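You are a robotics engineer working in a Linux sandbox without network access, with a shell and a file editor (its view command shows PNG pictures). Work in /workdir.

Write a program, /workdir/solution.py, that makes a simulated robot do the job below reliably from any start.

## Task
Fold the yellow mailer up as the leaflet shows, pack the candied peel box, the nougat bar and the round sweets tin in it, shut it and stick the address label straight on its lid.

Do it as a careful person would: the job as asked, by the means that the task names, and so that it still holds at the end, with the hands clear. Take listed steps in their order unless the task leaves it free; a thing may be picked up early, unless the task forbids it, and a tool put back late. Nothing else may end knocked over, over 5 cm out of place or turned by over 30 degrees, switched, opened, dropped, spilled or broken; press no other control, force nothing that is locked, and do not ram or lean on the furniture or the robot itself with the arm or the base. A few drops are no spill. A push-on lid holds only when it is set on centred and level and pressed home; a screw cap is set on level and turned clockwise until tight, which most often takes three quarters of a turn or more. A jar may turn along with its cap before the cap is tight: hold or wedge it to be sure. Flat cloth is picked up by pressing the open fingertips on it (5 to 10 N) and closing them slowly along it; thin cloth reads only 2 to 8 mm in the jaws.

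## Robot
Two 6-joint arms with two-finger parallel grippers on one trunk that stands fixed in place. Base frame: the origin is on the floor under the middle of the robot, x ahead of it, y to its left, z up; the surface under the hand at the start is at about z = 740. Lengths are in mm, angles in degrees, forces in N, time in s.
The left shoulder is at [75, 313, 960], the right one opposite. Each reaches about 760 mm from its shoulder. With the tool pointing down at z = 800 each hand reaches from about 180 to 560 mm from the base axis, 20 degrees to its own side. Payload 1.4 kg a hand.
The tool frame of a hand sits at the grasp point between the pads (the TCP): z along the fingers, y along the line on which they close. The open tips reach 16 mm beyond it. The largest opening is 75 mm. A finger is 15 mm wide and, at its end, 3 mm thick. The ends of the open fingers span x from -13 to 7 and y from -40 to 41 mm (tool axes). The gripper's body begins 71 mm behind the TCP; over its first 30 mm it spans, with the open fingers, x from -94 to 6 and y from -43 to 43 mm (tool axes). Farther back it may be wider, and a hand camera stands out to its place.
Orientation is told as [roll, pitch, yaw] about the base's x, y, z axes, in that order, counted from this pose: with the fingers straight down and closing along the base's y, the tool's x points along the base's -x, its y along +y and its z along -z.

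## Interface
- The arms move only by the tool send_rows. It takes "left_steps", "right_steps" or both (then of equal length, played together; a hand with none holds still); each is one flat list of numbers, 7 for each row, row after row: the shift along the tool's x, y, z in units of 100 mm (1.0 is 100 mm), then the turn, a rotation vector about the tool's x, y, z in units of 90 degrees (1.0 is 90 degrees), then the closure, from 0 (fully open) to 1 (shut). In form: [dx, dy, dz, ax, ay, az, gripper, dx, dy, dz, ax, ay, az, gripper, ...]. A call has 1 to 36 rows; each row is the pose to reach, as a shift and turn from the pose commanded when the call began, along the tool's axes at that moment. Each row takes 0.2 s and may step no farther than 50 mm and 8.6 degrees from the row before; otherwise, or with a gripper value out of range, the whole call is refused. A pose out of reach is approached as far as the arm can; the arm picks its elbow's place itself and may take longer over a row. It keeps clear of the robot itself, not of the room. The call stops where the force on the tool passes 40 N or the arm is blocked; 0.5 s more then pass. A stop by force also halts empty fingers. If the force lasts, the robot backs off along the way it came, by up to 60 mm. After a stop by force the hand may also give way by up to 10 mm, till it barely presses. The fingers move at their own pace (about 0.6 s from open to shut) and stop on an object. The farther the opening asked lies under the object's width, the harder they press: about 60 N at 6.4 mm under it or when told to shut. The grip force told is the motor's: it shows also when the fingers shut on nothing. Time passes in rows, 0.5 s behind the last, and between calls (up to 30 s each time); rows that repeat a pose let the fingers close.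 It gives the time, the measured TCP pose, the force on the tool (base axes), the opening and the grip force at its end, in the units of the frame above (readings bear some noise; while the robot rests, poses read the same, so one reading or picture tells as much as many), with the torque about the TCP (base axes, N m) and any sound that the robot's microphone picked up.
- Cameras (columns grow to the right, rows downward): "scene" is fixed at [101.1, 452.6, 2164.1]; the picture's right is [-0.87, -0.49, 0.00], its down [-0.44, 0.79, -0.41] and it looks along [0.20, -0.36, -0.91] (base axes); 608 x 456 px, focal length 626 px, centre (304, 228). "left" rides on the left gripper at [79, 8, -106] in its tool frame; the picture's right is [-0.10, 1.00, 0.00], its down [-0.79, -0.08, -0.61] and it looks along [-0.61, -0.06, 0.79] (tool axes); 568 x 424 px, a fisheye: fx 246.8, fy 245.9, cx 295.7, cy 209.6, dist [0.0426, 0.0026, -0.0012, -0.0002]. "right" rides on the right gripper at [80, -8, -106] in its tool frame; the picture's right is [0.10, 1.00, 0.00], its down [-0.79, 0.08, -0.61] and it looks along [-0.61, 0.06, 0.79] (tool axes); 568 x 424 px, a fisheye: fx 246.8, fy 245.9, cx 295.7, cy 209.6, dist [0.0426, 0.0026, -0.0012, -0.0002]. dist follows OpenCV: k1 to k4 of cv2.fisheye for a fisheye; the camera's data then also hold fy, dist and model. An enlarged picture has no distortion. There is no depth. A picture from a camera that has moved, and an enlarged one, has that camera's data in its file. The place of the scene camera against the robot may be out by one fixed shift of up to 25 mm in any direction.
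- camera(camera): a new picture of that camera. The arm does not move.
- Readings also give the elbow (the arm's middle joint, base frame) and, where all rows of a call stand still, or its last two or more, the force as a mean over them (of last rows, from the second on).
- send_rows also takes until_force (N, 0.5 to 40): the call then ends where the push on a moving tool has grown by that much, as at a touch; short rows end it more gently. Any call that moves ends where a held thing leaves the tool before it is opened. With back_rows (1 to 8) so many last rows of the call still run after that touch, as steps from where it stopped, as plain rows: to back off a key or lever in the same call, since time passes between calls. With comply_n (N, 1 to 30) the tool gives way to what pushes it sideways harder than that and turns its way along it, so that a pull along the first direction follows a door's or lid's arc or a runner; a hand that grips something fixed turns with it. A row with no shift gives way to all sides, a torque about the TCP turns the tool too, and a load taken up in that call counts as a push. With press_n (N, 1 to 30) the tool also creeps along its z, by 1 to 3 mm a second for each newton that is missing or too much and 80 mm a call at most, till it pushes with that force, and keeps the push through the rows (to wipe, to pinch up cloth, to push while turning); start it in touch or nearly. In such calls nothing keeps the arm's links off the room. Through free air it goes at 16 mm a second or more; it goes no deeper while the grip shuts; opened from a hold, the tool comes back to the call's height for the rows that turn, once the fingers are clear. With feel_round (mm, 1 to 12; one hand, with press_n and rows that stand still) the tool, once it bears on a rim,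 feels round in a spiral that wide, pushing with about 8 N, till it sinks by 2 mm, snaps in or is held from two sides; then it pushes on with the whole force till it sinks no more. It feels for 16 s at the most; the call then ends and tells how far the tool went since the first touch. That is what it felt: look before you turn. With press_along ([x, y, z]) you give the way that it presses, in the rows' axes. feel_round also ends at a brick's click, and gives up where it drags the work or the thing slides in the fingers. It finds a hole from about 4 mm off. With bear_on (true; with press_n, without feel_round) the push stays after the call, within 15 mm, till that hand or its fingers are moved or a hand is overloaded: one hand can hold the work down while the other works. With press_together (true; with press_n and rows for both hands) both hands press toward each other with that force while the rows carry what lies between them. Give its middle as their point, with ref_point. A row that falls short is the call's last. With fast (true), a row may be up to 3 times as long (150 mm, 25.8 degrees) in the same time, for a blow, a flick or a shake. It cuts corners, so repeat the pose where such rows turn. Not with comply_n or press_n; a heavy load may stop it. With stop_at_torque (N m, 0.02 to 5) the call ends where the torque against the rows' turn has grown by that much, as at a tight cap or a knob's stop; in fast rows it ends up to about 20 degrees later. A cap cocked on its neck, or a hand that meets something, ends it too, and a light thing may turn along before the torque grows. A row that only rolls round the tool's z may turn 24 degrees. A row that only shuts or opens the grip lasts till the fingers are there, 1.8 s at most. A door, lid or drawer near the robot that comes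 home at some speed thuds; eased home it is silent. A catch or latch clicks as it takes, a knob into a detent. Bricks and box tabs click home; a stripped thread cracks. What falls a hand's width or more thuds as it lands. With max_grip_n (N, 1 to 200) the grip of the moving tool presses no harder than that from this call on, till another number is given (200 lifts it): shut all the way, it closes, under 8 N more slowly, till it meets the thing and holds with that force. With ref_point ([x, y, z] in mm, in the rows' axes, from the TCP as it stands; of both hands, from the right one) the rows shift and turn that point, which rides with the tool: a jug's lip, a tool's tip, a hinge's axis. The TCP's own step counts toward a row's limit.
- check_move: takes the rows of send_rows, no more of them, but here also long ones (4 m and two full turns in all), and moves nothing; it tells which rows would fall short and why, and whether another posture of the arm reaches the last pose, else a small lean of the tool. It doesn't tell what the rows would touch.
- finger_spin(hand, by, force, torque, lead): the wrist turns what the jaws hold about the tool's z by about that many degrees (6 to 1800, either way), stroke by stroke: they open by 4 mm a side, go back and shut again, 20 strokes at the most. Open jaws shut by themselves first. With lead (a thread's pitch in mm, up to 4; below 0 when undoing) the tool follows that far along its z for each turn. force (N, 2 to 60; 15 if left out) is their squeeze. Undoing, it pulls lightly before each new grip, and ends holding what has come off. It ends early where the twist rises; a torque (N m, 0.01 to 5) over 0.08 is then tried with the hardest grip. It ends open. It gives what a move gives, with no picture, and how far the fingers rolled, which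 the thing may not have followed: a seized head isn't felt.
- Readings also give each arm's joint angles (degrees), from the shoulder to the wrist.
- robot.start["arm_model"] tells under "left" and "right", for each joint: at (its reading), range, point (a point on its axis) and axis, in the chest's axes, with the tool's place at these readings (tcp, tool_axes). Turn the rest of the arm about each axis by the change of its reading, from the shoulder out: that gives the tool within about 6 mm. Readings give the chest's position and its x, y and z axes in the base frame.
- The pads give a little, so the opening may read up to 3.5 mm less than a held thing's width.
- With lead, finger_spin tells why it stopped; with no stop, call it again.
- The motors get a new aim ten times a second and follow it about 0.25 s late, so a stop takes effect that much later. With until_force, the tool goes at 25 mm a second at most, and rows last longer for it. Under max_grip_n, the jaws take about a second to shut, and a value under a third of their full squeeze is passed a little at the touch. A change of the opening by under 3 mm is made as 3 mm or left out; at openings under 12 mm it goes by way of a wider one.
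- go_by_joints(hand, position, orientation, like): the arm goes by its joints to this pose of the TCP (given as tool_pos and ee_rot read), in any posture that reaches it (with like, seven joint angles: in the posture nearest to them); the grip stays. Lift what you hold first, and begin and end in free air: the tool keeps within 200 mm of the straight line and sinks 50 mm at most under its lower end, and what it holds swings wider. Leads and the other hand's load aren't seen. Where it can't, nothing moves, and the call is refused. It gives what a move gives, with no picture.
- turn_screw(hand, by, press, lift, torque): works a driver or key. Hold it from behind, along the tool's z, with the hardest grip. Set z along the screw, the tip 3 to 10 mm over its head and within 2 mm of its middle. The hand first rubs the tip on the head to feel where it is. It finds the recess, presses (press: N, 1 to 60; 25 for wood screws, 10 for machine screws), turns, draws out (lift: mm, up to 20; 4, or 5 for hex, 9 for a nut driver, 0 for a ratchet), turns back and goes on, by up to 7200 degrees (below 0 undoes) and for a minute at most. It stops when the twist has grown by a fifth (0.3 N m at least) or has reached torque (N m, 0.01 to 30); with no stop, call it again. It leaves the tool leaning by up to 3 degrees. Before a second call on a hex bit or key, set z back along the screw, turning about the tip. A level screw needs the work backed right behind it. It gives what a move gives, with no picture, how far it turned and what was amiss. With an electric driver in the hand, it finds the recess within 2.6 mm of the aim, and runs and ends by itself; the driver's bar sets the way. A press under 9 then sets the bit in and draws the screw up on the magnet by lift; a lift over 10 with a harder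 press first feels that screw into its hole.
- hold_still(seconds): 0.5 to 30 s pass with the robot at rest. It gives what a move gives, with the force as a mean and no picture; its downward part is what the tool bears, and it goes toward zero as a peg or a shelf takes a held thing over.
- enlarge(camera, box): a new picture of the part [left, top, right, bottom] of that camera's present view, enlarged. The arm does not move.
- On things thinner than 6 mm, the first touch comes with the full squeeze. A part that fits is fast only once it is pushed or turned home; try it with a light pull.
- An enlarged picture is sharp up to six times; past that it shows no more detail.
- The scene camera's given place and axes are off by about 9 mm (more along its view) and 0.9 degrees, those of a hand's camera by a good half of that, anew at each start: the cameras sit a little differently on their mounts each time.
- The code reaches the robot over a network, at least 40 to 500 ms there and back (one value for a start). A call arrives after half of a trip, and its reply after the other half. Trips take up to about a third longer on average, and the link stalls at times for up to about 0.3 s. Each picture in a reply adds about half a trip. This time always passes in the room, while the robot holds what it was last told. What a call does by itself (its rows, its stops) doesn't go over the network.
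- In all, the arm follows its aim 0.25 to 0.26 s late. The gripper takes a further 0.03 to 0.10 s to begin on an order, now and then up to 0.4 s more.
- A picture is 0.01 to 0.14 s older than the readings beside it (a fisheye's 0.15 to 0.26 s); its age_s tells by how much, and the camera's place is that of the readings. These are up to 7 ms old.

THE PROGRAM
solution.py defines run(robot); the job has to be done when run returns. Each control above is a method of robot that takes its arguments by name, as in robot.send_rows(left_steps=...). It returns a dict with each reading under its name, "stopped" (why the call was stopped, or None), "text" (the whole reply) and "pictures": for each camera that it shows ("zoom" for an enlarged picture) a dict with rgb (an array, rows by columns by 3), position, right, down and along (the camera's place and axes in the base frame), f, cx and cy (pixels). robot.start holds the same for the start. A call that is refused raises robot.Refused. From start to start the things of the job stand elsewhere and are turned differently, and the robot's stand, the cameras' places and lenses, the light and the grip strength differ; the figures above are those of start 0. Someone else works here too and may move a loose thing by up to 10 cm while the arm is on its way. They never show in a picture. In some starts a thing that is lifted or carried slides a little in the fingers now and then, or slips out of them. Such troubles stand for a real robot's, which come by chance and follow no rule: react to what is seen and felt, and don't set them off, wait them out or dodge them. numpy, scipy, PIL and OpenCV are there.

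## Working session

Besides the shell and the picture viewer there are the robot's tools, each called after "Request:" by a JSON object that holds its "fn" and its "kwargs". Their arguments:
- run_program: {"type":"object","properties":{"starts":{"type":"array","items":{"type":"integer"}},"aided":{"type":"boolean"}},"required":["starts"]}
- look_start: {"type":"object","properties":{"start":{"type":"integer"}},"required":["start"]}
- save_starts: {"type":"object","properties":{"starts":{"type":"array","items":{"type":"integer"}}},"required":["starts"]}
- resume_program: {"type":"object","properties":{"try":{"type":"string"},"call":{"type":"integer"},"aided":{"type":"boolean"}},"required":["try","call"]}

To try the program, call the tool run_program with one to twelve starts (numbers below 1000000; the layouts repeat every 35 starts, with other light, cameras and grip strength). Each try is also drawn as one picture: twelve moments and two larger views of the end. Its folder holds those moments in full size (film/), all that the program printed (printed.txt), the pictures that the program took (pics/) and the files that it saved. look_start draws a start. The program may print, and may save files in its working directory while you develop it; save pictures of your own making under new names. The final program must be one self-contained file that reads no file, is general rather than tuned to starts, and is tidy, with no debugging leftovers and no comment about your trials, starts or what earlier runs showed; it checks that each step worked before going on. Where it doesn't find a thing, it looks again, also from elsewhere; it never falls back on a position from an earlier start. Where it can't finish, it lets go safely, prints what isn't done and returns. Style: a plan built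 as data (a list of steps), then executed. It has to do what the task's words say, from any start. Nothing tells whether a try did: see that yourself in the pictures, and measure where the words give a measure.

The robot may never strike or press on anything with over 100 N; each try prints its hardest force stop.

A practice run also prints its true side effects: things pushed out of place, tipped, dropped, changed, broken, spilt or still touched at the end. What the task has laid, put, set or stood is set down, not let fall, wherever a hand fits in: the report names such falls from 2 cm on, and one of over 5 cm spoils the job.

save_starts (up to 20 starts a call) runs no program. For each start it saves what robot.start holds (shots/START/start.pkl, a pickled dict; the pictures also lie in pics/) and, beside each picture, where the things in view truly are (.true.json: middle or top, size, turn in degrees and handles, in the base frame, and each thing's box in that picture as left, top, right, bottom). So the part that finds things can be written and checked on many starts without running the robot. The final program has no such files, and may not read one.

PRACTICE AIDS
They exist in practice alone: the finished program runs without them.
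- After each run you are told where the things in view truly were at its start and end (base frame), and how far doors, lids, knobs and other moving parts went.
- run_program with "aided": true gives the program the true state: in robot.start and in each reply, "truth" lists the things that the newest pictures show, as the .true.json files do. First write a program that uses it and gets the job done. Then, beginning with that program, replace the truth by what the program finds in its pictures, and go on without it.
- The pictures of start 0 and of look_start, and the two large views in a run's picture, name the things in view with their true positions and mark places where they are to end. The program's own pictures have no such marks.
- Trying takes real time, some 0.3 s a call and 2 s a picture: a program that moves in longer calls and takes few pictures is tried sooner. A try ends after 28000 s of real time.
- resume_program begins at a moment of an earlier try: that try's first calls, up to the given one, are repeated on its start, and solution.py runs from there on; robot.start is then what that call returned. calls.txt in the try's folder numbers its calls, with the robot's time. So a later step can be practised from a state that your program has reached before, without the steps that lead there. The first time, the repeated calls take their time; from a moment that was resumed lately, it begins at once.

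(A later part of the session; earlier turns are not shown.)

Request:
{"fn": "run_program", "kwargs": {"starts": [135,218,220,221,222,223,224,225,226,227,228,229], "aided": true}}

```text
start 135: the program ran to its end; ended at 1327 s after 689 calls; force stops 0; side effects: none; picture: runs/095_start135/film.png
truly, at the start (base frame, mm): yellow mailer middle [380.0, -89.0, 741.0], turned -116.0 degrees; candied peel box middle [397.0, 297.0, 757.0], turned -65.0 degrees; yellow mailer inside top [384.0, -90.0, 743.0], turned -116.0 degrees; nougat bar middle [467.0, 336.0, 757.0], turned -58.0 degrees; round sweets tin middle [327.0, 259.0, 757.0], turned -61.0 degrees; address label middle [372.0, -456.0, 815.0], turned -62.0 degrees; yellow mailer right front ear middle [253.0, -148.0, 741.0], turned to -0.0 degrees (shut 90.0, open 0.0); yellow mailer front wall middle [299.0, -49.0, 741.0], turned to 0.0 degrees (shut 90.0, open 0.0); yellow mailer left front ear middle [348.0, 48.0, 741.0], turned to -0.0 degrees (shut 90.0, open 0.0); yellow mailer right outer wall middle [326.0, -201.0, 741.0], turned to -0.0 degrees (shut 90.0, open 0.0); yellow mailer right wall top middle [308.0, -237.0, 741.0], turned to 0.0 degrees (shut 90.0, open 0.0); yellow mailer right back ear middle [413.0, -226.0, 741.0], turned to 0.0 degrees (shut 90.0, open 0.0); yellow mailer back wall middle [462.0, -128.0, 741.0], turned to -0.0 degrees (shut 90.0, open 0.0); yellow mailer right inner wall middle [291.0, -272.0, 741.0], turned to 0.0 degrees (shut 90.0, open 0.0); yellow mailer left wall top middle [452.0, 60.0, 741.0], turned to 0.0 degrees (shut 90.0, open 0.0); yellow mailer left inner wall middle [470.0, 95.0, 741.0], turned to 0.0 degrees (shut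 90.0, open 0.0)
truly, at the end (base frame, mm): yellow mailer middle [381.0, 24.0, 741.0], turned -89.0 degrees; candied peel box middle [387.0, 52.0, 751.0], turned 1.0 degrees; nougat bar middle [373.0, 23.0, 768.0], turned -89.0 degrees; round sweets tin middle [369.0, -14.0, 751.0], turned 18.0 degrees; address label middle [372.0, -456.0, 815.0], turned -62.0 degrees; label feeder middle [410.0, -436.0, 777.0], turned -62.0 degrees; order board middle [397.0, 297.0, 744.0], turned -61.0 degrees; yellow mailer left wall top middle [380.0, 109.0, 815.0], turned to 89.3 degrees (shut 90.0, open 0.0); yellow mailer left lid wing middle [375.0, 100.0, 820.0], turned to 91.1 degrees (shut 90.0, open 0.0); yellow mailer left outer wall middle [380.0, 113.0, 778.0], turned to 89.6 degrees (shut 90.0, open 0.0); yellow mailer left inner wall middle [380.0, 105.0, 779.0], turned to 90.1 degrees (shut 90.0, open 0.0)
truly, parts that move: yellow mailer right front ear turns from 90 (shut) to 0 (open) degrees: -0 at the start, -5.3 to 163.1 on the way, 89.7 at the end; yellow mailer front wall turns from 90 (shut) to 0 (open) degrees: 0 at the start, 0 to 138.6 on the way, 90.6 at the end; yellow mailer left front ear turns from 90 (shut) to 0 (open) degrees: -0 at the start, -5.3 to 159.1 on the way, 89.5 at the end; yellow mailer right outer wall turns from 90 (shut) to 0 (open) degrees: -0 at the start, -0.1 to 90.4 on the way, 89.6 at the end; yellow mailer right wall top turns from 90 (shut) to 0 (open) degrees: 0 at the start, -0.4 to 90 on the way, 89.7 at the end; yellow mailer right back ear turns from 90 (shut) to 0 (open) degrees: 0 at the start, -4.9 to 159.9 on the way, 89.5 at the end; yellow mailer back wall turns from 90 (shut) to 0 (open) degrees: -0 at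 the start, -0 to 138.1 on the way, 91 at the end; yellow mailer right inner wall turns from 90 (shut) to 0 (open) degrees: 0 at the start, -0.1 to 132.5 on the way, 89.7 at the end
stopped 28 Trouble('it did not work in 4 tries')

start 218: the program ran to its end; ended at 1209 s after 595 calls; force stops 0; side effects: none; picture: runs/095_start218/film.png
truly, at the start (base frame, mm): yellow mailer middle [415.0, -6.0, 741.0], turned -105.0 degrees; candied peel box middle [537.0, 341.0, 757.0], turned -136.0 degrees; yellow mailer inside top [419.0, -7.0, 743.0], turned -105.0 degrees; nougat bar middle [596.0, 287.0, 757.0], turned -129.0 degrees; round sweets tin middle [478.0, 395.0, 757.0], turned -132.0 degrees; address label middle [448.0, -449.0, 815.0], turned -55.0 degrees; label feeder middle [483.0, -425.0, 777.0], turned -55.0 degrees; yellow mailer right inner wall middle [361.0, -203.0, 741.0], turned to 0.0 degrees (shut 90.0, open 0.0); yellow mailer right wall top middle [371.0, -165.0, 741.0], turned to 0.0 degrees (shut 90.0, open 0.0); yellow mailer right outer wall middle [382.0, -127.0, 741.0], turned to -0.0 degrees (shut 90.0, open 0.0); yellow mailer right front ear middle [300.0, -88.0, 741.0], turned to -0.0 degrees (shut 90.0, open 0.0); yellow mailer right back ear middle [472.0, -135.0, 741.0], turned to 0.0 degrees (shut 90.0, open 0.0); order board middle [537.0, 341.0, 744.0], turned -132.0 degrees; yellow mailer right lid wing middle [560.0, -154.0, 741.0], turned to 0.0 degrees (shut 90.0, open 0.0)
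truly, at the end (base frame, mm): yellow mailer middle [402.0, 4.0, 741.0], turned -65.0 degrees; nougat bar middle [394.0, 11.0, 768.0], turned 114.0 degrees; address label middle [413.0, -18.0, 814.0], turned -63.0 degrees; label feeder middle [483.0, -425.0, 777.0], turned -55.0 degrees; order board middle [537.0, 341.0, 744.0], turned -132.0 degrees; yellow mailer left wall top middle [366.0, 81.0, 815.0], turned to 89.8 degrees (shut 90.0, open 0.0); yellow mailer left outer wall middle [365.0, 84.0, 778.0], turned to 89.6 degrees (shut 90.0, open 0.0)
truly, parts that move: yellow mailer right inner wall turns from 90 (shut) to 0 (open) degrees: 0 at the start, 0 to 132.7 on the way, 89.6 at the end; yellow mailer right wall top turns from 90 (shut) to 0 (open) degrees: 0 at the start, -0.5 to 90.2 on the way, 89.9 at the end; yellow mailer right outer wall turns from 90 (shut) to 0 (open) degrees: -0 at the start, -0.1 to 90.4 on the way, 89.6 at the end; yellow mailer right front ear turns from 90 (shut) to 0 (open) degrees: -0 at the start, -5 to 163.2 on the way, 89.8 at the end; yellow mailer right back ear turns from 90 (shut) to 0 (open) degrees: 0 at the start, -6 to 166.3 on the way, 89.7 at the end; yellow mailer right lid wing turns from 90 (shut) to 0 (open) degrees: 0 at the start, 0 to 149.3 on the way, 89.2 at the end; yellow mailer left inner wall turns from 90 (shut) to 0 (open) degrees: 0 at the start, 0 to 125.6 on the way, 89.7 at the end; yellow mailer left front ear turns from 90 (shut) to 0 (open) degrees: -0 at the start, -5 to 164.8 on the way, 89.7 at the end
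all done

start 220: the program ran to its end; ended at 1572 s after 696 calls; force stops 0; side effects: none; picture: runs/095_start220/film.png
truly, at the start (base frame, mm): yellow mailer middle [404.0, -48.0, 741.0], turned -58.0 degrees; candied peel box middle [422.0, 312.0, 757.0], turned -164.0 degrees; yellow mailer inside top [408.0, -46.0, 743.0], turned -58.0 degrees; nougat bar middle [449.0, 237.0, 757.0], turned -157.0 degrees; round sweets tin middle [395.0, 387.0, 757.0], turned -160.0 degrees; address label middle [345.0, -495.0, 815.0], turned -62.0 degrees; yellow mailer front wall middle [328.0, -96.0, 741.0], turned to 0.0 degrees (shut 90.0, open 0.0); yellow mailer left inner wall middle [295.0, 124.0, 741.0], turned to 0.0 degrees (shut 90.0, open 0.0); yellow mailer left wall top middle [316.0, 91.0, 741.0], turned to 0.0 degrees (shut 90.0, open 0.0); yellow mailer left back ear middle [421.0, 91.0, 741.0], turned to 0.0 degrees (shut 90.0, open 0.0); yellow mailer left front ear middle [271.0, -3.0, 741.0], turned to -0.0 degrees (shut 90.0, open 0.0); yellow mailer right front ear middle [387.0, -188.0, 741.0], turned to -0.0 degrees (shut 90.0, open 0.0); yellow mailer left outer wall middle [338.0, 58.0, 741.0], turned to -0.0 degrees (shut 90.0, open 0.0); yellow mailer left lid wing middle [500.0, 135.0, 741.0], turned to 0.0 degrees (shut 90.0, open 0.0); order board middle [422.0, 312.0, 744.0], turned -160.0 degrees; yellow mailer right outer wall middle [471.0, -154.0, 741.0], turned to -0.0 degrees (shut 90.0, open 0.0)
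truly, at the end (base frame, mm): yellow mailer middle [411.0, 13.0, 741.0], turned -66.0 degrees; nougat bar middle [401.0, 18.0, 768.0], turned 114.0 degrees; address label middle [421.0, -13.0, 814.0], turned -66.0 degrees; label feeder middle [383.0, -475.0, 777.0], turned -62.0 degrees; order board middle [423.0, 312.0, 744.0], turned -160.0 degrees; yellow mailer left wall top middle [376.0, 91.0, 815.0], turned to 89.1 degrees (shut 90.0, open 0.0)
truly, parts that move: yellow mailer front wall turns from 90 (shut) to 0 (open) degrees: 0 at the start, 0 to 138.5 on the way, 89.3 at the end; yellow mailer left inner wall turns from 90 (shut) to 0 (open) degrees: 0 at the start, 0 to 116.9 on the way, 90.3 at the end; yellow mailer left wall top turns from 90 (shut) to 0 (open) degrees: 0 at the start, -1.3 to 91.2 on the way, 89.1 at the end; yellow mailer left back ear turns from 90 (shut) to 0 (open) degrees: 0 at the start, -6.1 to 154.7 on the way, 89.5 at the end; yellow mailer left front ear turns from 90 (shut) to 0 (open) degrees: -0 at the start, -5.2 to 161.5 on the way, 89.6 at the end; yellow mailer right front ear turns from 90 (shut) to 0 (open) degrees: -0 at the start, -5.2 to 162.4 on the way, 89.6 at the end; yellow mailer left outer wall turns from 90 (shut) to 0 (open) degrees: -0 at the start, -0 to 91.8 on the way, 89.6 at the end; yellow mailer left lid wing turns from 90 (shut) to 0 (open) degrees: 0 at the start, 0 to 155.2 on the way, 91.2 at the end
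all done

start 221: the program ran to its end; ended at 1075 s after 552 calls; force stops 0; side effects: none; picture: runs/095_start221/film.png
truly, at the start (base frame, mm): yellow mailer middle [340.0, 60.0, 741.0], turned -68.0 degrees; candied peel box middle [425.0, 488.0, 757.0], turned 107.0 degrees; yellow mailer inside top [344.0, 61.0, 743.0], turned -68.0 degrees; nougat bar middle [350.0, 459.0, 757.0], turned 114.0 degrees; round sweets tin middle [500.0, 516.0, 757.0], turned 111.0 degrees; address label middle [335.0, -306.0, 815.0], turned -115.0 degrees; yellow mailer front wall middle [256.0, 26.0, 741.0], turned to 0.0 degrees (shut 90.0, open 0.0); yellow mailer right front ear middle [298.0, -74.0, 741.0], turned to -0.0 degrees (shut 90.0, open 0.0); yellow mailer left front ear middle [217.0, 128.0, 741.0], turned to -0.0 degrees (shut 90.0, open 0.0); yellow mailer right outer wall middle [386.0, -56.0, 741.0], turned to -0.0 degrees (shut 90.0, open 0.0); yellow mailer left outer wall middle [294.0, 176.0, 741.0], turned to -0.0 degrees (shut 90.0, open 0.0); yellow mailer back wall middle [424.0, 93.0, 741.0], turned to -0.0 degrees (shut 90.0, open 0.0); yellow mailer right wall top middle [401.0, -93.0, 741.0], turned to 0.0 degrees (shut 90.0, open 0.0); yellow mailer left wall top middle [279.0, 213.0, 741.0], turned to 0.0 degrees (shut 90.0, open 0.0); yellow mailer right back ear middle [463.0, -8.0, 741.0], turned to 0.0 degrees (shut 90.0, open 0.0); yellow mailer left back ear middle [382.0, 194.0, 741.0], turned to 0.0 degrees (shut 90.0, open 0.0)
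truly, at the end (base frame, mm): yellow mailer middle [396.0, 8.0, 741.0], turned -90.0 degrees; nougat bar middle [392.0, 9.0, 768.0], turned -90.0 degrees; address label middle [402.0, -16.0, 814.0], turned -91.0 degrees; label feeder middle [375.0, -324.0, 777.0], turned -115.0 degrees; order board middle [425.0, 488.0, 744.0], turned 111.0 degrees; yellow mailer left wall top middle [397.0, 93.0, 815.0], turned to 86.2 degrees (shut 90.0, open 0.0); yellow mailer left front ear middle [366.0, 93.0, 777.0], turned to 89.5 degrees (shut 90.0, open 0.0); yellow mailer left outer wall middle [397.0, 96.0, 778.0], turned to 89.6 degrees (shut 90.0, open 0.0); yellow mailer left inner wall middle [397.0, 89.0, 779.0], turned to 93.2 degrees (shut 90.0, open 0.0); yellow mailer left lid wing middle [399.0, 84.0, 785.0], turned to 91.0 degrees (shut 90.0, open 0.0)
truly, parts that move: yellow mailer front wall turns from 90 (shut) to 0 (open) degrees: 0 at the start, 0 to 138.6 on the way, 89.3 at the end; yellow mailer right front ear turns from 90 (shut) to 0 (open) degrees: -0 at the start, -5.3 to 163.2 on the way, 89.5 at the end; yellow mailer left front ear turns from 90 (shut) to 0 (open) degrees: -0 at the start, -5.3 to 172 on the way, 89.5 at the end; yellow mailer right outer wall turns from 90 (shut) to 0 (open) degrees: -0 at the start, -0.1 to 90.4 on the way, 89.6 at the end; yellow mailer left outer wall turns from 90 (shut) to 0 (open) degrees: -0 at the start, -0 to 91.2 on the way, 89.6 at the end; yellow mailer back wall turns from 90 (shut) to 0 (open) degrees: -0 at the start, -0 to 139.4 on the way, 91 at the end; yellow mailer right wall top turns from 90 (shut) to 0 (open) degrees: 0 at the start, -0.5 to 89.9 on the way, 89.7 at the end; yellow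 mailer left wall top turns from 90 (shut) to 0 (open) degrees: 0 at the start, -0.4 to 87.6 on the way, 86.2 at the end
all done

start 222: the program ran to its end; ended at 1301 s after 589 calls; force stops 0; side effects: none; picture: runs/095_start222/film.png
truly, at the start (base frame, mm): yellow mailer middle [369.0, -47.0, 741.0], turned -120.0 degrees; candied peel box middle [438.0, 334.0, 757.0], turned 175.0 degrees; yellow mailer inside top [372.0, -49.0, 743.0], turned -120.0 degrees; nougat bar middle [436.0, 254.0, 757.0], turned -178.0 degrees; round sweets tin middle [440.0, 414.0, 757.0], turned 179.0 degrees; address label middle [326.0, -414.0, 815.0], turned -68.0 degrees; yellow mailer left front ear middle [346.0, 92.0, 741.0], turned to -0.0 degrees (shut 90.0, open 0.0); yellow mailer left inner wall middle [470.0, 130.0, 741.0], turned to 0.0 degrees (shut 90.0, open 0.0); yellow mailer left wall top middle [451.0, 96.0, 741.0], turned to 0.0 degrees (shut 90.0, open 0.0); yellow mailer right front ear middle [237.0, -97.0, 741.0], turned to -0.0 degrees (shut 90.0, open 0.0); yellow mailer left outer wall middle [431.0, 61.0, 741.0], turned to -0.0 degrees (shut 90.0, open 0.0); order board middle [438.0, 334.0, 744.0], turned 179.0 degrees; yellow mailer right outer wall middle [307.0, -155.0, 741.0], turned to -0.0 degrees (shut 90.0, open 0.0); yellow mailer front wall middle [291.0, -2.0, 741.0], turned to 0.0 degrees (shut 90.0, open 0.0); yellow mailer right wall top middle [287.0, -190.0, 741.0], turned to 0.0 degrees (shut 90.0, open 0.0); yellow mailer right inner wall middle [267.0, -224.0, 741.0], turned to 0.0 degrees (shut 90.0, open 0.0)
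truly, at the end (base frame, mm): yellow mailer middle [411.0, 17.0, 741.0], turned -65.0 degrees; nougat bar middle [403.0, 17.0, 768.0], turned 114.0 degrees; address label middle [424.0, -2.0, 814.0], turned -66.0 degrees; label feeder middle [366.0, -398.0, 777.0], turned -68.0 degrees; order board middle [439.0, 334.0, 744.0], turned 179.0 degrees; yellow mailer left wall top middle [376.0, 95.0, 815.0], turned to 88.7 degrees (shut 90.0, open 0.0); yellow mailer left outer wall middle [375.0, 98.0, 778.0], turned to 89.6 degrees (shut 90.0, open 0.0)
truly, parts that move: yellow mailer left front ear turns from 90 (shut) to 0 (open) degrees: -0 at the start, -4.5 to 156.1 on the way, 89.5 at the end; yellow mailer left inner wall turns from 90 (shut) to 0 (open) degrees: 0 at the start, 0 to 125.2 on the way, 90.8 at the end; yellow mailer left wall top turns from 90 (shut) to 0 (open) degrees: 0 at the start, -0.4 to 90.4 on the way, 88.7 at the end; yellow mailer right front ear turns from 90 (shut) to 0 (open) degrees: -0 at the start, -4.5 to 163.3 on the way, 89.9 at the end; yellow mailer left outer wall turns from 90 (shut) to 0 (open) degrees: -0 at the start, -0 to 90.8 on the way, 89.6 at the end; yellow mailer right outer wall turns from 90 (shut) to 0 (open) degrees: -0 at the start, -0 to 90.4 on the way, 89.6 at the end; yellow mailer front wall turns from 90 (shut) to 0 (open) degrees: 0 at the start, 0 to 138.1 on the way, 89.3 at the end; yellow mailer right wall top turns from 90 (shut) to 0 (open) degrees: 0 at the start, -0.5 to 90 on the way, 88.5 at the end
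all done

start 223: the program ran to its end; ended at 1145 s after 559 calls; force stops 0; side effects: none; picture: runs/095_start223/film.png
truly, at the start (base frame, mm): yellow mailer middle [372.0, 76.0, 741.0], turned -75.0 degrees; candied peel box middle [433.0, 459.0, 757.0], turned -62.0 degrees; yellow mailer inside top [376.0, 77.0, 743.0], turned -75.0 degrees; nougat bar middle [501.0, 502.0, 757.0], turned -55.0 degrees; round sweets tin middle [365.0, 417.0, 757.0], turned -58.0 degrees; address label middle [346.0, -302.0, 815.0], turned -90.0 degrees; label feeder middle [389.0, -302.0, 777.0], turned -90.0 degrees; yellow mailer left inner wall middle [318.0, 272.0, 741.0], turned to 0.0 degrees (shut 90.0, open 0.0); yellow mailer left wall top middle [329.0, 235.0, 741.0], turned to 0.0 degrees (shut 90.0, open 0.0); yellow mailer left outer wall middle [339.0, 196.0, 741.0], turned to -0.0 degrees (shut 90.0, open 0.0); order board middle [433.0, 459.0, 744.0], turned -58.0 degrees; yellow mailer left back ear middle [429.0, 204.0, 741.0], turned to 0.0 degrees (shut 90.0, open 0.0); yellow mailer left front ear middle [258.0, 157.0, 741.0], turned to -0.0 degrees (shut 90.0, open 0.0); yellow mailer right inner wall middle [427.0, -121.0, 741.0], turned to 0.0 degrees (shut 90.0, open 0.0); yellow mailer left lid wing middle [517.0, 224.0, 741.0], turned to 0.0 degrees (shut 90.0, open 0.0); yellow mailer right wall top middle [416.0, -83.0, 741.0], turned to 0.0 degrees (shut 90.0, open 0.0)
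truly, at the end (base frame, mm): yellow mailer middle [403.0, 18.0, 741.0], turned -90.0 degrees; nougat bar middle [394.0, 20.0, 768.0], turned -90.0 degrees; address label middle [405.0, 2.0, 814.0], turned -91.0 degrees; label feeder middle [389.0, -302.0, 777.0], turned -90.0 degrees; order board middle [433.0, 460.0, 744.0], turned -58.0 degrees; yellow mailer left wall top middle [403.0, 103.0, 815.0], turned to 89.8 degrees (shut 90.0, open 0.0); yellow mailer left front ear middle [373.0, 103.0, 777.0], turned to 89.5 degrees (shut 90.0, open 0.0); yellow mailer left outer wall middle [403.0, 107.0, 778.0], turned to 89.6 degrees (shut 90.0, open 0.0)
truly, parts that move: yellow mailer left inner wall turns from 90 (shut) to 0 (open) degrees: 0 at the start, 0 to 125.5 on the way, 89.6 at the end; yellow mailer left wall top turns from 90 (shut) to 0 (open) degrees: 0 at the start, -0.4 to 91.9 on the way, 89.8 at the end; yellow mailer left outer wall turns from 90 (shut) to 0 (open) degrees: -0 at the start, -0 to 91.3 on the way, 89.6 at the end; yellow mailer left back ear turns from 90 (shut) to 0 (open) degrees: 0 at the start, -7 to 149.1 on the way, 89.5 at the end; yellow mailer left front ear turns from 90 (shut) to 0 (open) degrees: -0 at the start, -1.2 to 168.9 on the way, 89.5 at the end; yellow mailer right inner wall turns from 90 (shut) to 0 (open) degrees: 0 at the start, 0 to 131.9 on the way, 89.6 at the end; yellow mailer left lid wing turns from 90 (shut) to 0 (open) degrees: 0 at the start, 0 to 151.9 on the way, 89.2 at the end; yellow mailer right wall top turns from 90 (shut) to 0 (open) degrees: 0 at the start, -0.4 to 90.1 on the way, 89.8 at the end
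all done

start 224: the program ran to its end; ended at 1193 s after 577 calls; force stops 0; side effects: none; picture: runs/095_start224/film.png
truly, at the start (base frame, mm): yellow mailer middle [435.0, -54.0, 741.0], turned -87.0 degrees; candied peel box middle [536.0, 330.0, 757.0], turned -19.0 degrees; yellow mailer inside top [439.0, -54.0, 743.0], turned -87.0 degrees; nougat bar middle [556.0, 408.0, 757.0], turned -12.0 degrees; round sweets tin middle [516.0, 253.0, 757.0], turned -15.0 degrees; address label middle [438.0, -421.0, 815.0], turned -90.0 degrees; label feeder middle [481.0, -421.0, 777.0], turned -90.0 degrees; yellow mailer right inner wall middle [446.0, -258.0, 741.0], turned to 0.0 degrees (shut 90.0, open 0.0); yellow mailer right wall top middle [444.0, -219.0, 741.0], turned to 0.0 degrees (shut 90.0, open 0.0); yellow mailer right front ear middle [352.0, -168.0, 741.0], turned to -0.0 degrees (shut 90.0, open 0.0); yellow mailer right outer wall middle [442.0, -179.0, 741.0], turned to -0.0 degrees (shut 90.0, open 0.0); order board middle [536.0, 330.0, 744.0], turned -15.0 degrees; yellow mailer right back ear middle [530.0, -158.0, 741.0], turned to 0.0 degrees (shut 90.0, open 0.0); yellow mailer front wall middle [345.0, -59.0, 741.0], turned to 0.0 degrees (shut 90.0, open 0.0)
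truly, at the end (base frame, mm): nougat bar middle [389.0, 14.0, 768.0], turned -91.0 degrees; address label middle [398.0, -4.0, 814.0], turned -91.0 degrees; label feeder middle [481.0, -421.0, 777.0], turned -90.0 degrees; order board middle [536.0, 330.0, 744.0], turned -15.0 degrees; yellow mailer left wall top middle [395.0, 102.0, 815.0], turned to 88.3 degrees (shut 90.0, open 0.0); yellow mailer left outer wall middle [395.0, 106.0, 778.0], turned to 89.6 degrees (shut 90.0, open 0.0)
truly, parts that move: yellow mailer right inner wall turns from 90 (shut) to 0 (open) degrees: 0 at the start, 0 to 132.4 on the way, 89.5 at the end; yellow mailer right wall top turns from 90 (shut) to 0 (open) degrees: 0 at the start, -0.3 to 90.2 on the way, 90 at the end; yellow mailer right front ear turns from 90 (shut) to 0 (open) degrees: -0 at the start, -5.6 to 163.2 on the way, 89.5 at the end; yellow mailer right outer wall turns from 90 (shut) to 0 (open) degrees: -0 at the start, -0 to 90.4 on the way, 89.6 at the end; yellow mailer right back ear turns from 90 (shut) to 0 (open) degrees: 0 at the start, -6.8 to 154.9 on the way, 89.5 at the end; yellow mailer front wall turns from 90 (shut) to 0 (open) degrees: 0 at the start, 0 to 138.8 on the way, 89.3 at the end; yellow mailer left inner wall turns from 90 (shut) to 0 (open) degrees: 0 at the start, 0 to 127 on the way, 91.1 at the end; yellow mailer left outer wall turns from 90 (shut) to 0 (open) degrees: -0 at the start, -0 to 91.1 on the way, 89.6 at the end
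all done

start 225: the program ran to its end; ended at 1146 s after 578 calls; force stops 0; side effects: none; picture: runs/095_start225/film.png
truly, at the start (base frame, mm): yellow mailer middle [365.0, 0.0, 741.0], turned -78.0 degrees; candied peel box middle [430.0, 344.0, 757.0], turned 8.0 degrees; yellow mailer inside top [369.0, 1.0, 743.0], turned -78.0 degrees; nougat bar middle [413.0, 422.0, 757.0], turned 15.0 degrees; round sweets tin middle [446.0, 266.0, 757.0], turned 12.0 degrees; address label middle [344.0, -397.0, 815.0], turned -119.0 degrees; yellow mailer right front ear middle [300.0, -124.0, 741.0], turned to -0.0 degrees (shut 90.0, open 0.0); yellow mailer front wall middle [277.0, -18.0, 741.0], turned to 0.0 degrees (shut 90.0, open 0.0); yellow mailer right outer wall middle [391.0, -122.0, 741.0], turned to -0.0 degrees (shut 90.0, open 0.0); yellow mailer right wall top middle [399.0, -161.0, 741.0], turned to 0.0 degrees (shut 90.0, open 0.0); yellow mailer right inner wall middle [407.0, -199.0, 741.0], turned to 0.0 degrees (shut 90.0, open 0.0); yellow mailer left inner wall middle [324.0, 200.0, 741.0], turned to 0.0 degrees (shut 90.0, open 0.0); yellow mailer right back ear middle [475.0, -88.0, 741.0], turned to 0.0 degrees (shut 90.0, open 0.0); yellow mailer back wall middle [454.0, 19.0, 741.0], turned to -0.0 degrees (shut 90.0, open 0.0); yellow mailer left wall top middle [332.0, 162.0, 741.0], turned to 0.0 degrees (shut 90.0, open 0.0); yellow mailer left front ear middle [256.0, 89.0, 741.0], turned to -0.0 degrees (shut 90.0, open 0.0)
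truly, at the end (base frame, mm): yellow mailer middle [388.0, 18.0, 741.0], turned -92.0 degrees; nougat bar middle [380.0, 21.0, 768.0], turned -92.0 degrees; address label middle [393.0, -7.0, 814.0], turned -93.0 degrees; label feeder middle [381.0, -417.0, 777.0], turned -119.0 degrees; order board middle [432.0, 344.0, 744.0], turned 13.0 degrees; yellow mailer left wall top middle [392.0, 103.0, 815.0], turned to 87.9 degrees (shut 90.0, open 0.0); yellow mailer left front ear middle [362.0, 104.0, 777.0], turned to 89.5 degrees (shut 90.0, open 0.0); yellow mailer left outer wall middle [392.0, 106.0, 778.0], turned to 89.6 degrees (shut 90.0, open 0.0); yellow mailer left inner wall middle [392.0, 99.0, 779.0], turned to 91.5 degrees (shut 90.0, open 0.0); yellow mailer left lid wing middle [394.0, 94.0, 785.0], turned to 90.3 degrees (shut 90.0, open 0.0)
truly, parts that move: yellow mailer right front ear turns from 90 (shut) to 0 (open) degrees: -0 at the start, -5.5 to 162.4 on the way, 89.6 at the end; yellow mailer front wall turns from 90 (shut) to 0 (open) degrees: 0 at the start, 0 to 138.7 on the way, 89.3 at the end; yellow mailer right outer wall turns from 90 (shut) to 0 (open) degrees: -0 at the start, -0.1 to 90.4 on the way, 89.7 at the end; yellow mailer right wall top turns from 90 (shut) to 0 (open) degrees: 0 at the start, -0.5 to 94.1 on the way, 93.8 at the end; yellow mailer right inner wall turns from 90 (shut) to 0 (open) degrees: 0 at the start, 0 to 132.4 on the way, 86.2 at the end; yellow mailer left inner wall turns from 90 (shut) to 0 (open) degrees: 0 at the start, 0 to 125.9 on the way, 91.5 at the end; yellow mailer right back ear turns from 90 (shut) to 0 (open) degrees: 0 at the start, -4.7 to 157 on the way, 89.5 at the end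; yellow mailer back wall turns from 90 (shut) to 0 (open) degrees: -0 at the start, -0.1 to 137.9 on the way, 91 at the end
all done

start 226: the program ran to its end; ended at 1651 s after 703 calls; force stops 0; side effects: none; picture: runs/095_start226/film.png
truly, at the start (base frame, mm): yellow mailer middle [357.0, 28.0, 741.0], turned -124.0 degrees; candied peel box middle [391.0, 392.0, 757.0], turned -80.0 degrees; yellow mailer inside top [361.0, 26.0, 743.0], turned -124.0 degrees; nougat bar middle [469.0, 412.0, 757.0], turned -73.0 degrees; round sweets tin middle [313.0, 373.0, 757.0], turned -76.0 degrees; address label middle [276.0, -376.0, 815.0], turned -100.0 degrees; yellow mailer right outer wall middle [288.0, -76.0, 741.0], turned to -0.0 degrees (shut 90.0, open 0.0); yellow mailer right front ear middle [223.0, -13.0, 741.0], turned to -0.0 degrees (shut 90.0, open 0.0); yellow mailer right wall top middle [265.0, -109.0, 741.0], turned to 0.0 degrees (shut 90.0, open 0.0); yellow mailer right inner wall middle [243.0, -142.0, 741.0], turned to 0.0 degrees (shut 90.0, open 0.0); yellow mailer front wall middle [282.0, 78.0, 741.0], turned to 0.0 degrees (shut 90.0, open 0.0); yellow mailer left front ear middle [344.0, 168.0, 741.0], turned to -0.0 degrees (shut 90.0, open 0.0); yellow mailer right back ear middle [370.0, -112.0, 741.0], turned to 0.0 degrees (shut 90.0, open 0.0); order board middle [391.0, 392.0, 744.0], turned -76.0 degrees; yellow mailer back wall middle [433.0, -23.0, 741.0], turned to -0.0 degrees (shut 90.0, open 0.0); yellow mailer left wall top middle [449.0, 165.0, 741.0], turned to 0.0 degrees (shut 90.0, open 0.0)
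truly, at the end (base frame, mm): yellow mailer middle [392.0, 19.0, 741.0], turned -89.0 degrees; nougat bar middle [387.0, 21.0, 768.0], turned -89.0 degrees; address label middle [393.0, -9.0, 814.0], turned -89.0 degrees; label feeder middle [319.0, -384.0, 777.0], turned -100.0 degrees; order board middle [391.0, 392.0, 744.0], turned -76.0 degrees; yellow mailer left wall top middle [392.0, 104.0, 815.0], turned to 89.8 degrees (shut 90.0, open 0.0); yellow mailer left front ear middle [361.0, 103.0, 777.0], turned to 89.5 degrees (shut 90.0, open 0.0); yellow mailer left outer wall middle [392.0, 107.0, 778.0], turned to 89.6 degrees (shut 90.0, open 0.0); yellow mailer left inner wall middle [392.0, 100.0, 779.0], turned to 89.6 degrees (shut 90.0, open 0.0); yellow mailer left lid wing middle [394.0, 96.0, 785.0], turned to 89.2 degrees (shut 90.0, open 0.0)
truly, parts that move: yellow mailer right outer wall turns from 90 (shut) to 0 (open) degrees: -0 at the start, -0.1 to 90.4 on the way, 89.6 at the end; yellow mailer right front ear turns from 90 (shut) to 0 (open) degrees: -0 at the start, -5.5 to 162.4 on the way, 89.6 at the end; yellow mailer right wall top turns from 90 (shut) to 0 (open) degrees: 0 at the start, -0.4 to 91.1 on the way, 89.9 at the end; yellow mailer right inner wall turns from 90 (shut) to 0 (open) degrees: 0 at the start, 0 to 131.1 on the way, 89.6 at the end; yellow mailer front wall turns from 90 (shut) to 0 (open) degrees: 0 at the start, 0 to 138.8 on the way, 89.3 at the end; yellow mailer left front ear turns from 90 (shut) to 0 (open) degrees: -0 at the start, -5.5 to 160.9 on the way, 89.5 at the end; yellow mailer right back ear turns from 90 (shut) to 0 (open) degrees: 0 at the start, -8.3 to 159.9 on the way, 89.5 at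 the end; yellow mailer back wall turns from 90 (shut) to 0 (open) degrees: -0 at the start, -0 to 140.1 on the way, 91 at the end
all done

start 227: the program ran to its end; ended at 1136 s after 584 calls; force stops 0; side effects: none; picture: runs/095_start227/film.png
truly, at the start (base frame, mm): yellow mailer middle [339.0, 13.0, 741.0], turned -68.0 degrees; candied peel box middle [352.0, 367.0, 757.0], turned -109.0 degrees; yellow mailer inside top [343.0, 14.0, 743.0], turned -68.0 degrees; nougat bar middle [430.0, 346.0, 757.0], turned -102.0 degrees; round sweets tin middle [275.0, 388.0, 757.0], turned -105.0 degrees; address label middle [287.0, -336.0, 815.0], turned -120.0 degrees; yellow mailer front wall middle [255.0, -21.0, 741.0], turned to 0.0 degrees (shut 90.0, open 0.0); order board middle [352.0, 367.0, 744.0], turned -105.0 degrees; yellow mailer left front ear middle [216.0, 81.0, 741.0], turned to -0.0 degrees (shut 90.0, open 0.0); yellow mailer left inner wall middle [263.0, 202.0, 741.0], turned to 0.0 degrees (shut 90.0, open 0.0); yellow mailer right front ear middle [297.0, -121.0, 741.0], turned to -0.0 degrees (shut 90.0, open 0.0); yellow mailer left outer wall middle [293.0, 129.0, 741.0], turned to -0.0 degrees (shut 90.0, open 0.0); yellow mailer left wall top middle [278.0, 166.0, 741.0], turned to 0.0 degrees (shut 90.0, open 0.0); yellow mailer right outer wall middle [386.0, -103.0, 741.0], turned to -0.0 degrees (shut 90.0, open 0.0); yellow mailer back wall middle [423.0, 47.0, 741.0], turned to -0.0 degrees (shut 90.0, open 0.0); yellow mailer left back ear middle [381.0, 147.0, 741.0], turned to 0.0 degrees (shut 90.0, open 0.0)
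truly, at the end (base frame, mm): yellow mailer middle [390.0, 19.0, 741.0], turned -89.0 degrees; nougat bar middle [381.0, 23.0, 768.0], turned 91.0 degrees; address label middle [393.0, 3.0, 814.0], turned -88.0 degrees; label feeder middle [324.0, -357.0, 777.0], turned -120.0 degrees; order board middle [353.0, 367.0, 744.0], turned -105.0 degrees; yellow mailer left wall top middle [388.0, 105.0, 815.0], turned to 85.5 degrees (shut 90.0, open 0.0); yellow mailer left front ear middle [358.0, 104.0, 777.0], turned to 89.5 degrees (shut 90.0, open 0.0); yellow mailer left outer wall middle [388.0, 108.0, 778.0], turned to 89.6 degrees (shut 90.0, open 0.0)
truly, parts that move: yellow mailer front wall turns from 90 (shut) to 0 (open) degrees: 0 at the start, 0 to 139 on the way, 89.3 at the end; yellow mailer left front ear turns from 90 (shut) to 0 (open) degrees: -0 at the start, -6 to 163.9 on the way, 89.5 at the end; yellow mailer left inner wall turns from 90 (shut) to 0 (open) degrees: 0 at the start, 0 to 124.9 on the way, 93.9 at the end; yellow mailer right front ear turns from 90 (shut) to 0 (open) degrees: -0 at the start, -6 to 162.9 on the way, 89.5 at the end; yellow mailer left outer wall turns from 90 (shut) to 0 (open) degrees: -0 at the start, -0 to 90.4 on the way, 89.6 at the end; yellow mailer left wall top turns from 90 (shut) to 0 (open) degrees: 0 at the start, -0.4 to 87.5 on the way, 85.5 at the end; yellow mailer right outer wall turns from 90 (shut) to 0 (open) degrees: -0 at the start, -0 to 90.4 on the way, 89.6 at the end; yellow mailer back wall turns from 90 (shut) to 0 (open) degrees: -0 at the start, -0 to 140.2 on the way, 91 at the end
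all done

start 228: the program ran to its end; ended at 1355 s after 584 calls; force stops 0; side effects: none; picture: runs/095_start228/film.png
truly, at the start (base frame, mm): yellow mailer middle [387.0, -3.0, 741.0], turned -113.0 degrees; candied peel box middle [334.0, 364.0, 757.0], turned 102.0 degrees; yellow mailer inside top [390.0, -5.0, 743.0], turned -113.0 degrees; nougat bar middle [257.0, 342.0, 757.0], turned 109.0 degrees; round sweets tin middle [411.0, 386.0, 757.0], turned 106.0 degrees; address label middle [371.0, -424.0, 815.0], turned -82.0 degrees; order board middle [334.0, 364.0, 744.0], turned 106.0 degrees; yellow mailer right front ear middle [262.0, -68.0, 741.0], turned to -0.0 degrees (shut 90.0, open 0.0); yellow mailer right outer wall middle [337.0, -118.0, 741.0], turned to -0.0 degrees (shut 90.0, open 0.0); yellow mailer right wall top middle [321.0, -155.0, 741.0], turned to 0.0 degrees (shut 90.0, open 0.0); yellow mailer front wall middle [304.0, 32.0, 741.0], turned to 0.0 degrees (shut 90.0, open 0.0); yellow mailer right inner wall middle [306.0, -191.0, 741.0], turned to 0.0 degrees (shut 90.0, open 0.0); yellow mailer left front ear middle [348.0, 132.0, 741.0], turned to -0.0 degrees (shut 90.0, open 0.0); yellow mailer left inner wall middle [468.0, 184.0, 741.0], turned to 0.0 degrees (shut 90.0, open 0.0); yellow mailer left wall top middle [452.0, 148.0, 741.0], turned to 0.0 degrees (shut 90.0, open 0.0); yellow mailer right back ear middle [425.0, -139.0, 741.0], turned to 0.0 degrees (shut 90.0, open 0.0)
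truly, at the end (base frame, mm): yellow mailer middle [425.0, 12.0, 741.0], turned -66.0 degrees; nougat bar middle [420.0, 19.0, 768.0], turned 114.0 degrees; address label middle [435.0, -5.0, 814.0], turned -67.0 degrees; label feeder middle [413.0, -418.0, 777.0], turned -82.0 degrees; order board middle [334.0, 364.0, 744.0], turned 106.0 degrees; yellow mailer left wall top middle [390.0, 90.0, 815.0], turned to 90.2 degrees (shut 90.0, open 0.0)
truly, parts that move: yellow mailer right front ear turns from 90 (shut) to 0 (open) degrees: -0 at the start, -6.5 to 162.9 on the way, 89.9 at the end; yellow mailer right outer wall turns from 90 (shut) to 0 (open) degrees: -0 at the start, -0 to 90.4 on the way, 89.6 at the end; yellow mailer right wall top turns from 90 (shut) to 0 (open) degrees: 0 at the start, -0.3 to 90.4 on the way, 89.1 at the end; yellow mailer front wall turns from 90 (shut) to 0 (open) degrees: 0 at the start, 0 to 139.3 on the way, 89.3 at the end; yellow mailer right inner wall turns from 90 (shut) to 0 (open) degrees: 0 at the start, 0 to 131.8 on the way, 90.3 at the end; yellow mailer left front ear turns from 90 (shut) to 0 (open) degrees: -0 at the start, -6.5 to 157.5 on the way, 89.5 at the end; yellow mailer left inner wall turns from 90 (shut) to 0 (open) degrees: 0 at the start, 0 to 127.2 on the way, 89.2 at the end; yellow mailer left wall top turns from 90 (shut) to 0 (open) degrees: 0 at the start, -0.4 to 92.5 on the way, 90.2 at the end
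all done

start 229: the program ran to its end; ended at 1286 s after 547 calls; force stops 0; side effects: none; picture: runs/095_start229/film.png
truly, at the start (base frame, mm): yellow mailer middle [382.0, -4.0, 741.0], turned -62.0 degrees; candied peel box middle [371.0, 425.0, 757.0], turned 115.0 degrees; yellow mailer inside top [386.0, -2.0, 743.0], turned -62.0 degrees; nougat bar middle [301.0, 386.0, 757.0], turned 122.0 degrees; round sweets tin middle [441.0, 464.0, 757.0], turned 119.0 degrees; address label middle [437.0, -338.0, 815.0], turned -95.0 degrees; yellow mailer front wall middle [302.0, -46.0, 741.0], turned to 0.0 degrees (shut 90.0, open 0.0); yellow mailer left front ear middle [253.0, 51.0, 741.0], turned to -0.0 degrees (shut 90.0, open 0.0); yellow mailer left outer wall middle [324.0, 107.0, 741.0], turned to -0.0 degrees (shut 90.0, open 0.0); yellow mailer right front ear middle [354.0, -142.0, 741.0], turned to -0.0 degrees (shut 90.0, open 0.0); yellow mailer left wall top middle [306.0, 142.0, 741.0], turned to 0.0 degrees (shut 90.0, open 0.0); order board middle [371.0, 425.0, 744.0], turned 119.0 degrees; yellow mailer right outer wall middle [440.0, -115.0, 741.0], turned to -0.0 degrees (shut 90.0, open 0.0); yellow mailer back wall middle [462.0, 38.0, 741.0], turned to -0.0 degrees (shut 90.0, open 0.0); yellow mailer left inner wall middle [288.0, 177.0, 741.0], turned to 0.0 degrees (shut 90.0, open 0.0); yellow mailer left back ear middle [411.0, 134.0, 741.0], turned to 0.0 degrees (shut 90.0, open 0.0)
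truly, at the end (base frame, mm): yellow mailer middle [403.0, 25.0, 741.0], turned -87.0 degrees; nougat bar middle [394.0, 29.0, 768.0], turned 92.0 degrees; address label middle [407.0, 6.0, 814.0], turned -88.0 degrees; order board middle [371.0, 425.0, 744.0], turned 119.0 degrees; label feeder middle [480.0, -342.0, 777.0], turned -95.0 degrees; yellow mailer left wall top middle [399.0, 110.0, 815.0], turned to 89.0 degrees (shut 90.0, open 0.0); yellow mailer left front ear middle [368.0, 109.0, 777.0], turned to 89.5 degrees (shut 90.0, open 0.0)
truly, parts that move: yellow mailer front wall turns from 90 (shut) to 0 (open) degrees: 0 at the start, 0 to 138.2 on the way, 89.3 at the end; yellow mailer left front ear turns from 90 (shut) to 0 (open) degrees: -0 at the start, -4.7 to 165.7 on the way, 89.5 at the end; yellow mailer left outer wall turns from 90 (shut) to 0 (open) degrees: -0 at the start, -0 to 90.4 on the way, 89.6 at the end; yellow mailer right front ear turns from 90 (shut) to 0 (open) degrees: -0 at the start, -4.7 to 162.5 on the way, 89.7 at the end; yellow mailer left wall top turns from 90 (shut) to 0 (open) degrees: 0 at the start, -0.6 to 91.4 on the way, 89 at the end; yellow mailer right outer wall turns from 90 (shut) to 0 (open) degrees: -0 at the start, -0 to 90.4 on the way, 89.6 at the end; yellow mailer back wall turns from 90 (shut) to 0 (open) degrees: -0 at the start, -0 to 140.2 on the way, 91 at the end; yellow mailer left inner wall turns from 90 (shut) to 0 (open) degrees: 0 at the start, 0 to 125.4 on the way, 90.4 at the end
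all done
```

```bash
cd /workdir; sed -n '/^== 24/,$p' runs/095_start135/log.txt | sed 's/ l[IOT]=[0-9]*//g; s/ r[IOT]=[0-9]*//g; s/ [lr][fb]e=[0-9]*//g' | cut -c1-175 | grep -v "^    \|bend" | head -42; grep -h -B0 FAILED runs/095_start2*/log.txt | sort | uniq -c
```

```text
== 24 hold the front wall call 537 t=1054.3 F=90 box=381,23,-90,t0 tuck flap=15
543 SEE 0.94 x=391 y=15 yaw=-90 lid=-2 tuck=72 lW=7 rW=99 | B=90 F=90 box=381,23,-89,t0 rW=87
== 25 let go of the lid call 543 t=1065.3 B=90 F=90 box=381,23,-89,t0 rW=87
552 squeezed l:(-50,17,132) e(-2,-0,5) L(-55,5) w20.0 f4 r:(18,-54,38) e(-2,-0,2) L(25,0) w2.4 f11 | F=90 box=381,23,-89,t0 lW=155 tuck flap=12 
553 dwelt l:(-49,17,132) e(-1,-0,5) L(-55,5) w20.0 f4 | F=90 box=381,23,-89,t0 lW=155 tuck flap=12 
554 wing off l:(-191,9,132) e(2,2,6) L(-56,4) w48.2 f4 | B=90 F=90 box=381,23,-89,t0 rW=87 
sticks lW 0 2541
== 26 fold the lid's left wing in call 558 t=1097.9 B=90 F=90 box=381,23,-89,t0 rW=87
565 SEE 0.90 x=391 y=15 yaw=-91 lid=-0 tuck=81 lW=100 rW=90 | box=382,23,-90,t0 lW=91
== 27 let go of the front wall call 565 t=1109.8 box=382,23,-90,t0 lW=91
   miss 574 {'left': array([  2.,  -1., -15.])}
581 tipped l:(7,-22,88) e(2,-4,-30) L(-29,-5) w0.0 f4 r:(80,-5,82) e(-3,0,5) L(39,0) w0.0 f26 | F=90 box=382,23,-90,t0 lW=91 lid=81 rW=89 tuck flap=7.8 
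582 off l:(6,15,143) e(1,-1,-36) L(-29,-5) w0.0 f2 r:(80,-5,82) e(-3,0,5) L(39,0) w0.0 f25 | F=90 box=382,23,-90,t0 lW=91 lid=48 rW=89 tuck flap=7.8 
   miss 583 {'left': array([ 1., -2., 36.])}
585 astride l:(6,-17,137) e(1,-0,1) L(-30,0) w75.0 f2 r:(80,-5,82) e(-3,0,5) L(39,0) w0.0 f25 | F=90 box=382,23,-90,t0 lW=91 lid=58 rW=89 tuck flap=9.2 
586 pinched l:(3,9,125) e(-2,12,-4) L(-29,-12) w37.2 f4 r:(80,-5,82) e(-3,0,5) L(39,0) w0.0 f25 | box=382,23,-90,t0 lW=91 lid=54 rW=89 tuck flap=9.2 
587 lid 44 l:(3,-0,118) e(-2,11,-2) L(-30,-21) w37.2 f4 r:(80,-5,82) e(-3,0,5) L(39,0) w0.0 f25 | box=382,23,-90,t0 lW=91 lid=63 rW=89 tuck flap=9.2 
588 lid 53 l:(3,-8,109) e(-2,9,-0) L(-30,-29) w37.2 f3 r:(80,-5,82) e(-3,0,5) L(39,0) w0.0 f24 | F=90 box=382,23,-90,t0 lW=91 lid=73 rW=89 tuck flap=9.2 
589 lid 62 l:(3,-14,98) e(-2,8,1) L(-29,-38) w37.2 f3 r:(80,-5,82) e(-3,0,5) L(39,0) w0.0 f25 | F=90 box=382,23,-90,t0 lid=83 rW=89 tuck flap=9.2 
590 lid 70 l:(4,-20,91) e(-1,10,1) L(-30,-29) w42.5 f3 r:(80,-5,82) e(-3,0,5) L(39,0) w0.0 f26 | F=90 box=382,23,-90,t0 lid=88 rW=89 tuck flap=9.1 
591 lid 77 l:(5,-24,89) e(0,14,5) L(-30,-21) w50.6 f4 r:(80,-5,82) e(-3,0,5) L(39,0) w0.0 f25 | F=90 box=382,23,-90,t0 lid=88 rW=89 tuck flap=9.0 
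592 lid 84 l:(5,-21,86) e(0,24,7) L(-30,-14) w60.3 f6 r:(80,-5,82) e(-3,0,5) L(39,0) w0.0 f25 | F=90 box=382,23,-90,t0 lid=88 rW=89 tuck flap=8.5 
593 lid 90 l:(8,-28,82) e(3,23,8) L(-31,-8) w69.5 f6 r:(80,-5,82) e(-3,0,5) L(39,0) w0.0 f25 | F=90 box=381,23,-89,t0 lid=88 rW=89 tuck flap=11 
599 SEE 0.86 x=389 y=16 yaw=-91 lid=57 | box=381,24,-89,t0 lW=91
lid 0.52 56 -0.0 0.8 1.2
FAILED close_lid
612 astride l:(5,-16,135) e(0,1,-1) L(-30,-0) w75.0 f3 r:(80,-5,83) e(-4,-0,6) L(39,-0) w0.0 f25 | F=90 box=381,24,-89,t0 lW=91 lid=59 rW=89 tuck flap=12 
613 pinched l:(1,7,126) e(-4,10,-3) L(-29,-11) w38.1 f3 r:(80,-4,83) e(-4,1,6) L(39,-0) w0.0 f25 | box=381,24,-89,t0 lW=91 lid=56 rW=89 tuck flap=12 
614 lid 44 l:(0,-4,119) e(-5,7,-1) L(-29,-20) w38.1 f2 r:(80,-4,83) e(-4,1,6) L(39,-0) w0.0 f26 | box=381,24,-89,t0 lW=91 lid=65 rW=89 tuck flap=12 
615 lid 53 l:(1,-12,109) e(-4,5,-0) L(-29,-28) w38.1 f3 r:(80,-4,83) e(-4,1,6) L(39,-0) w0.0 f25 | F=90 box=381,24,-89,t0 lW=91 lid=74 rW=89 tuck flap=12 
616 lid 62 l:(1,-19,97) e(-4,3,-0) L(-29,-36) w38.1 f3 r:(80,-4,83) e(-4,1,6) L(39,-0) w0.0 f25 | F=90 box=381,24,-89,t0 lid=84 rW=89 tuck flap=12 
617 lid 70 l:(3,-26,91) e(-2,4,1) L(-29,-28) w40.7 f4 r:(80,-4,83) e(-4,1,6) L(39,-0) w0.0 f25 | F=90 box=381,24,-89,t0 lid=88 rW=89 tuck flap=11 
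618 lid 77 l:(3,-26,89) e(-2,12,5) L(-30,-20) w50.6 f4 r:(79,-4,83) e(-4,1,6) L(39,-0) w0.0 f25 | F=90 box=381,24,-89,t0 lid=88 rW=89 tuck flap=9.8 
619 lid 84 l:(5,-40,80) e(-0,5,1) L(-30,-9) w60.1 f3 r:(79,-4,83) e(-4,1,6) L(39,-0) w0.0 f25 | F=90 box=381,24,-89,t0 lid=88 rW=89 tuck flap=14 
620 lid 90 l:(2,-47,76) e(-3,4,2) L(-29,-4) w69.7 f6 r:(79,-4,83) e(-4,1,6) L(39,-0) w0.0 f24 | F=90 box=381,24,-89,t0 lid=88 rW=89 tuck flap=13 
626 SEE 0.86 x=389 y=16 yaw=-91 lid=57 | box=381,24,-89,t0 lW=91
lid 0.53 56 -0.8 0.8 1.2
FAILED close_lid
638 astride l:(5,-15,136) e(0,2,-0) L(-30,-0) w72.6 f1 r:(80,-7,82) e(-3,-2,5) L(39,1) w0.0 f25 | F=90 box=381,24,-89,t0 lW=91 lid=58 rW=89 tuck flap=12 
639 pinched l:(3,5,126) e(-2,8,-3) L(-29,-12) w38.5 f4 r:(80,-7,82) e(-3,-2,5) L(39,1) w0.0 f26 | box=381,24,-89,t0 lW=91 lid=57 rW=89 tuck flap=12 
640 lid 44 l:(2,-5,120) e(-3,6,0) L(-29,-20) w38.5 f3 r:(80,-7,82) e(-3,-2,5) L(39,1) w0.0 f25 | F=90 box=381,24,-89,t0 lW=91 lid=65 rW=89 tuck flap=12 
641 lid 53 l:(2,-14,108) e(-3,3,-1) L(-29,-28) w38.5 f2 r:(80,-7,83) e(-3,-2,6) L(40,1) w0.0 f25 | F=90 box=381,24,-89,t0 lW=91 lid=76 rW=89 tuck flap=12 
      1 --
      1 FAILED pack
      1 FAILED raise_flap
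```

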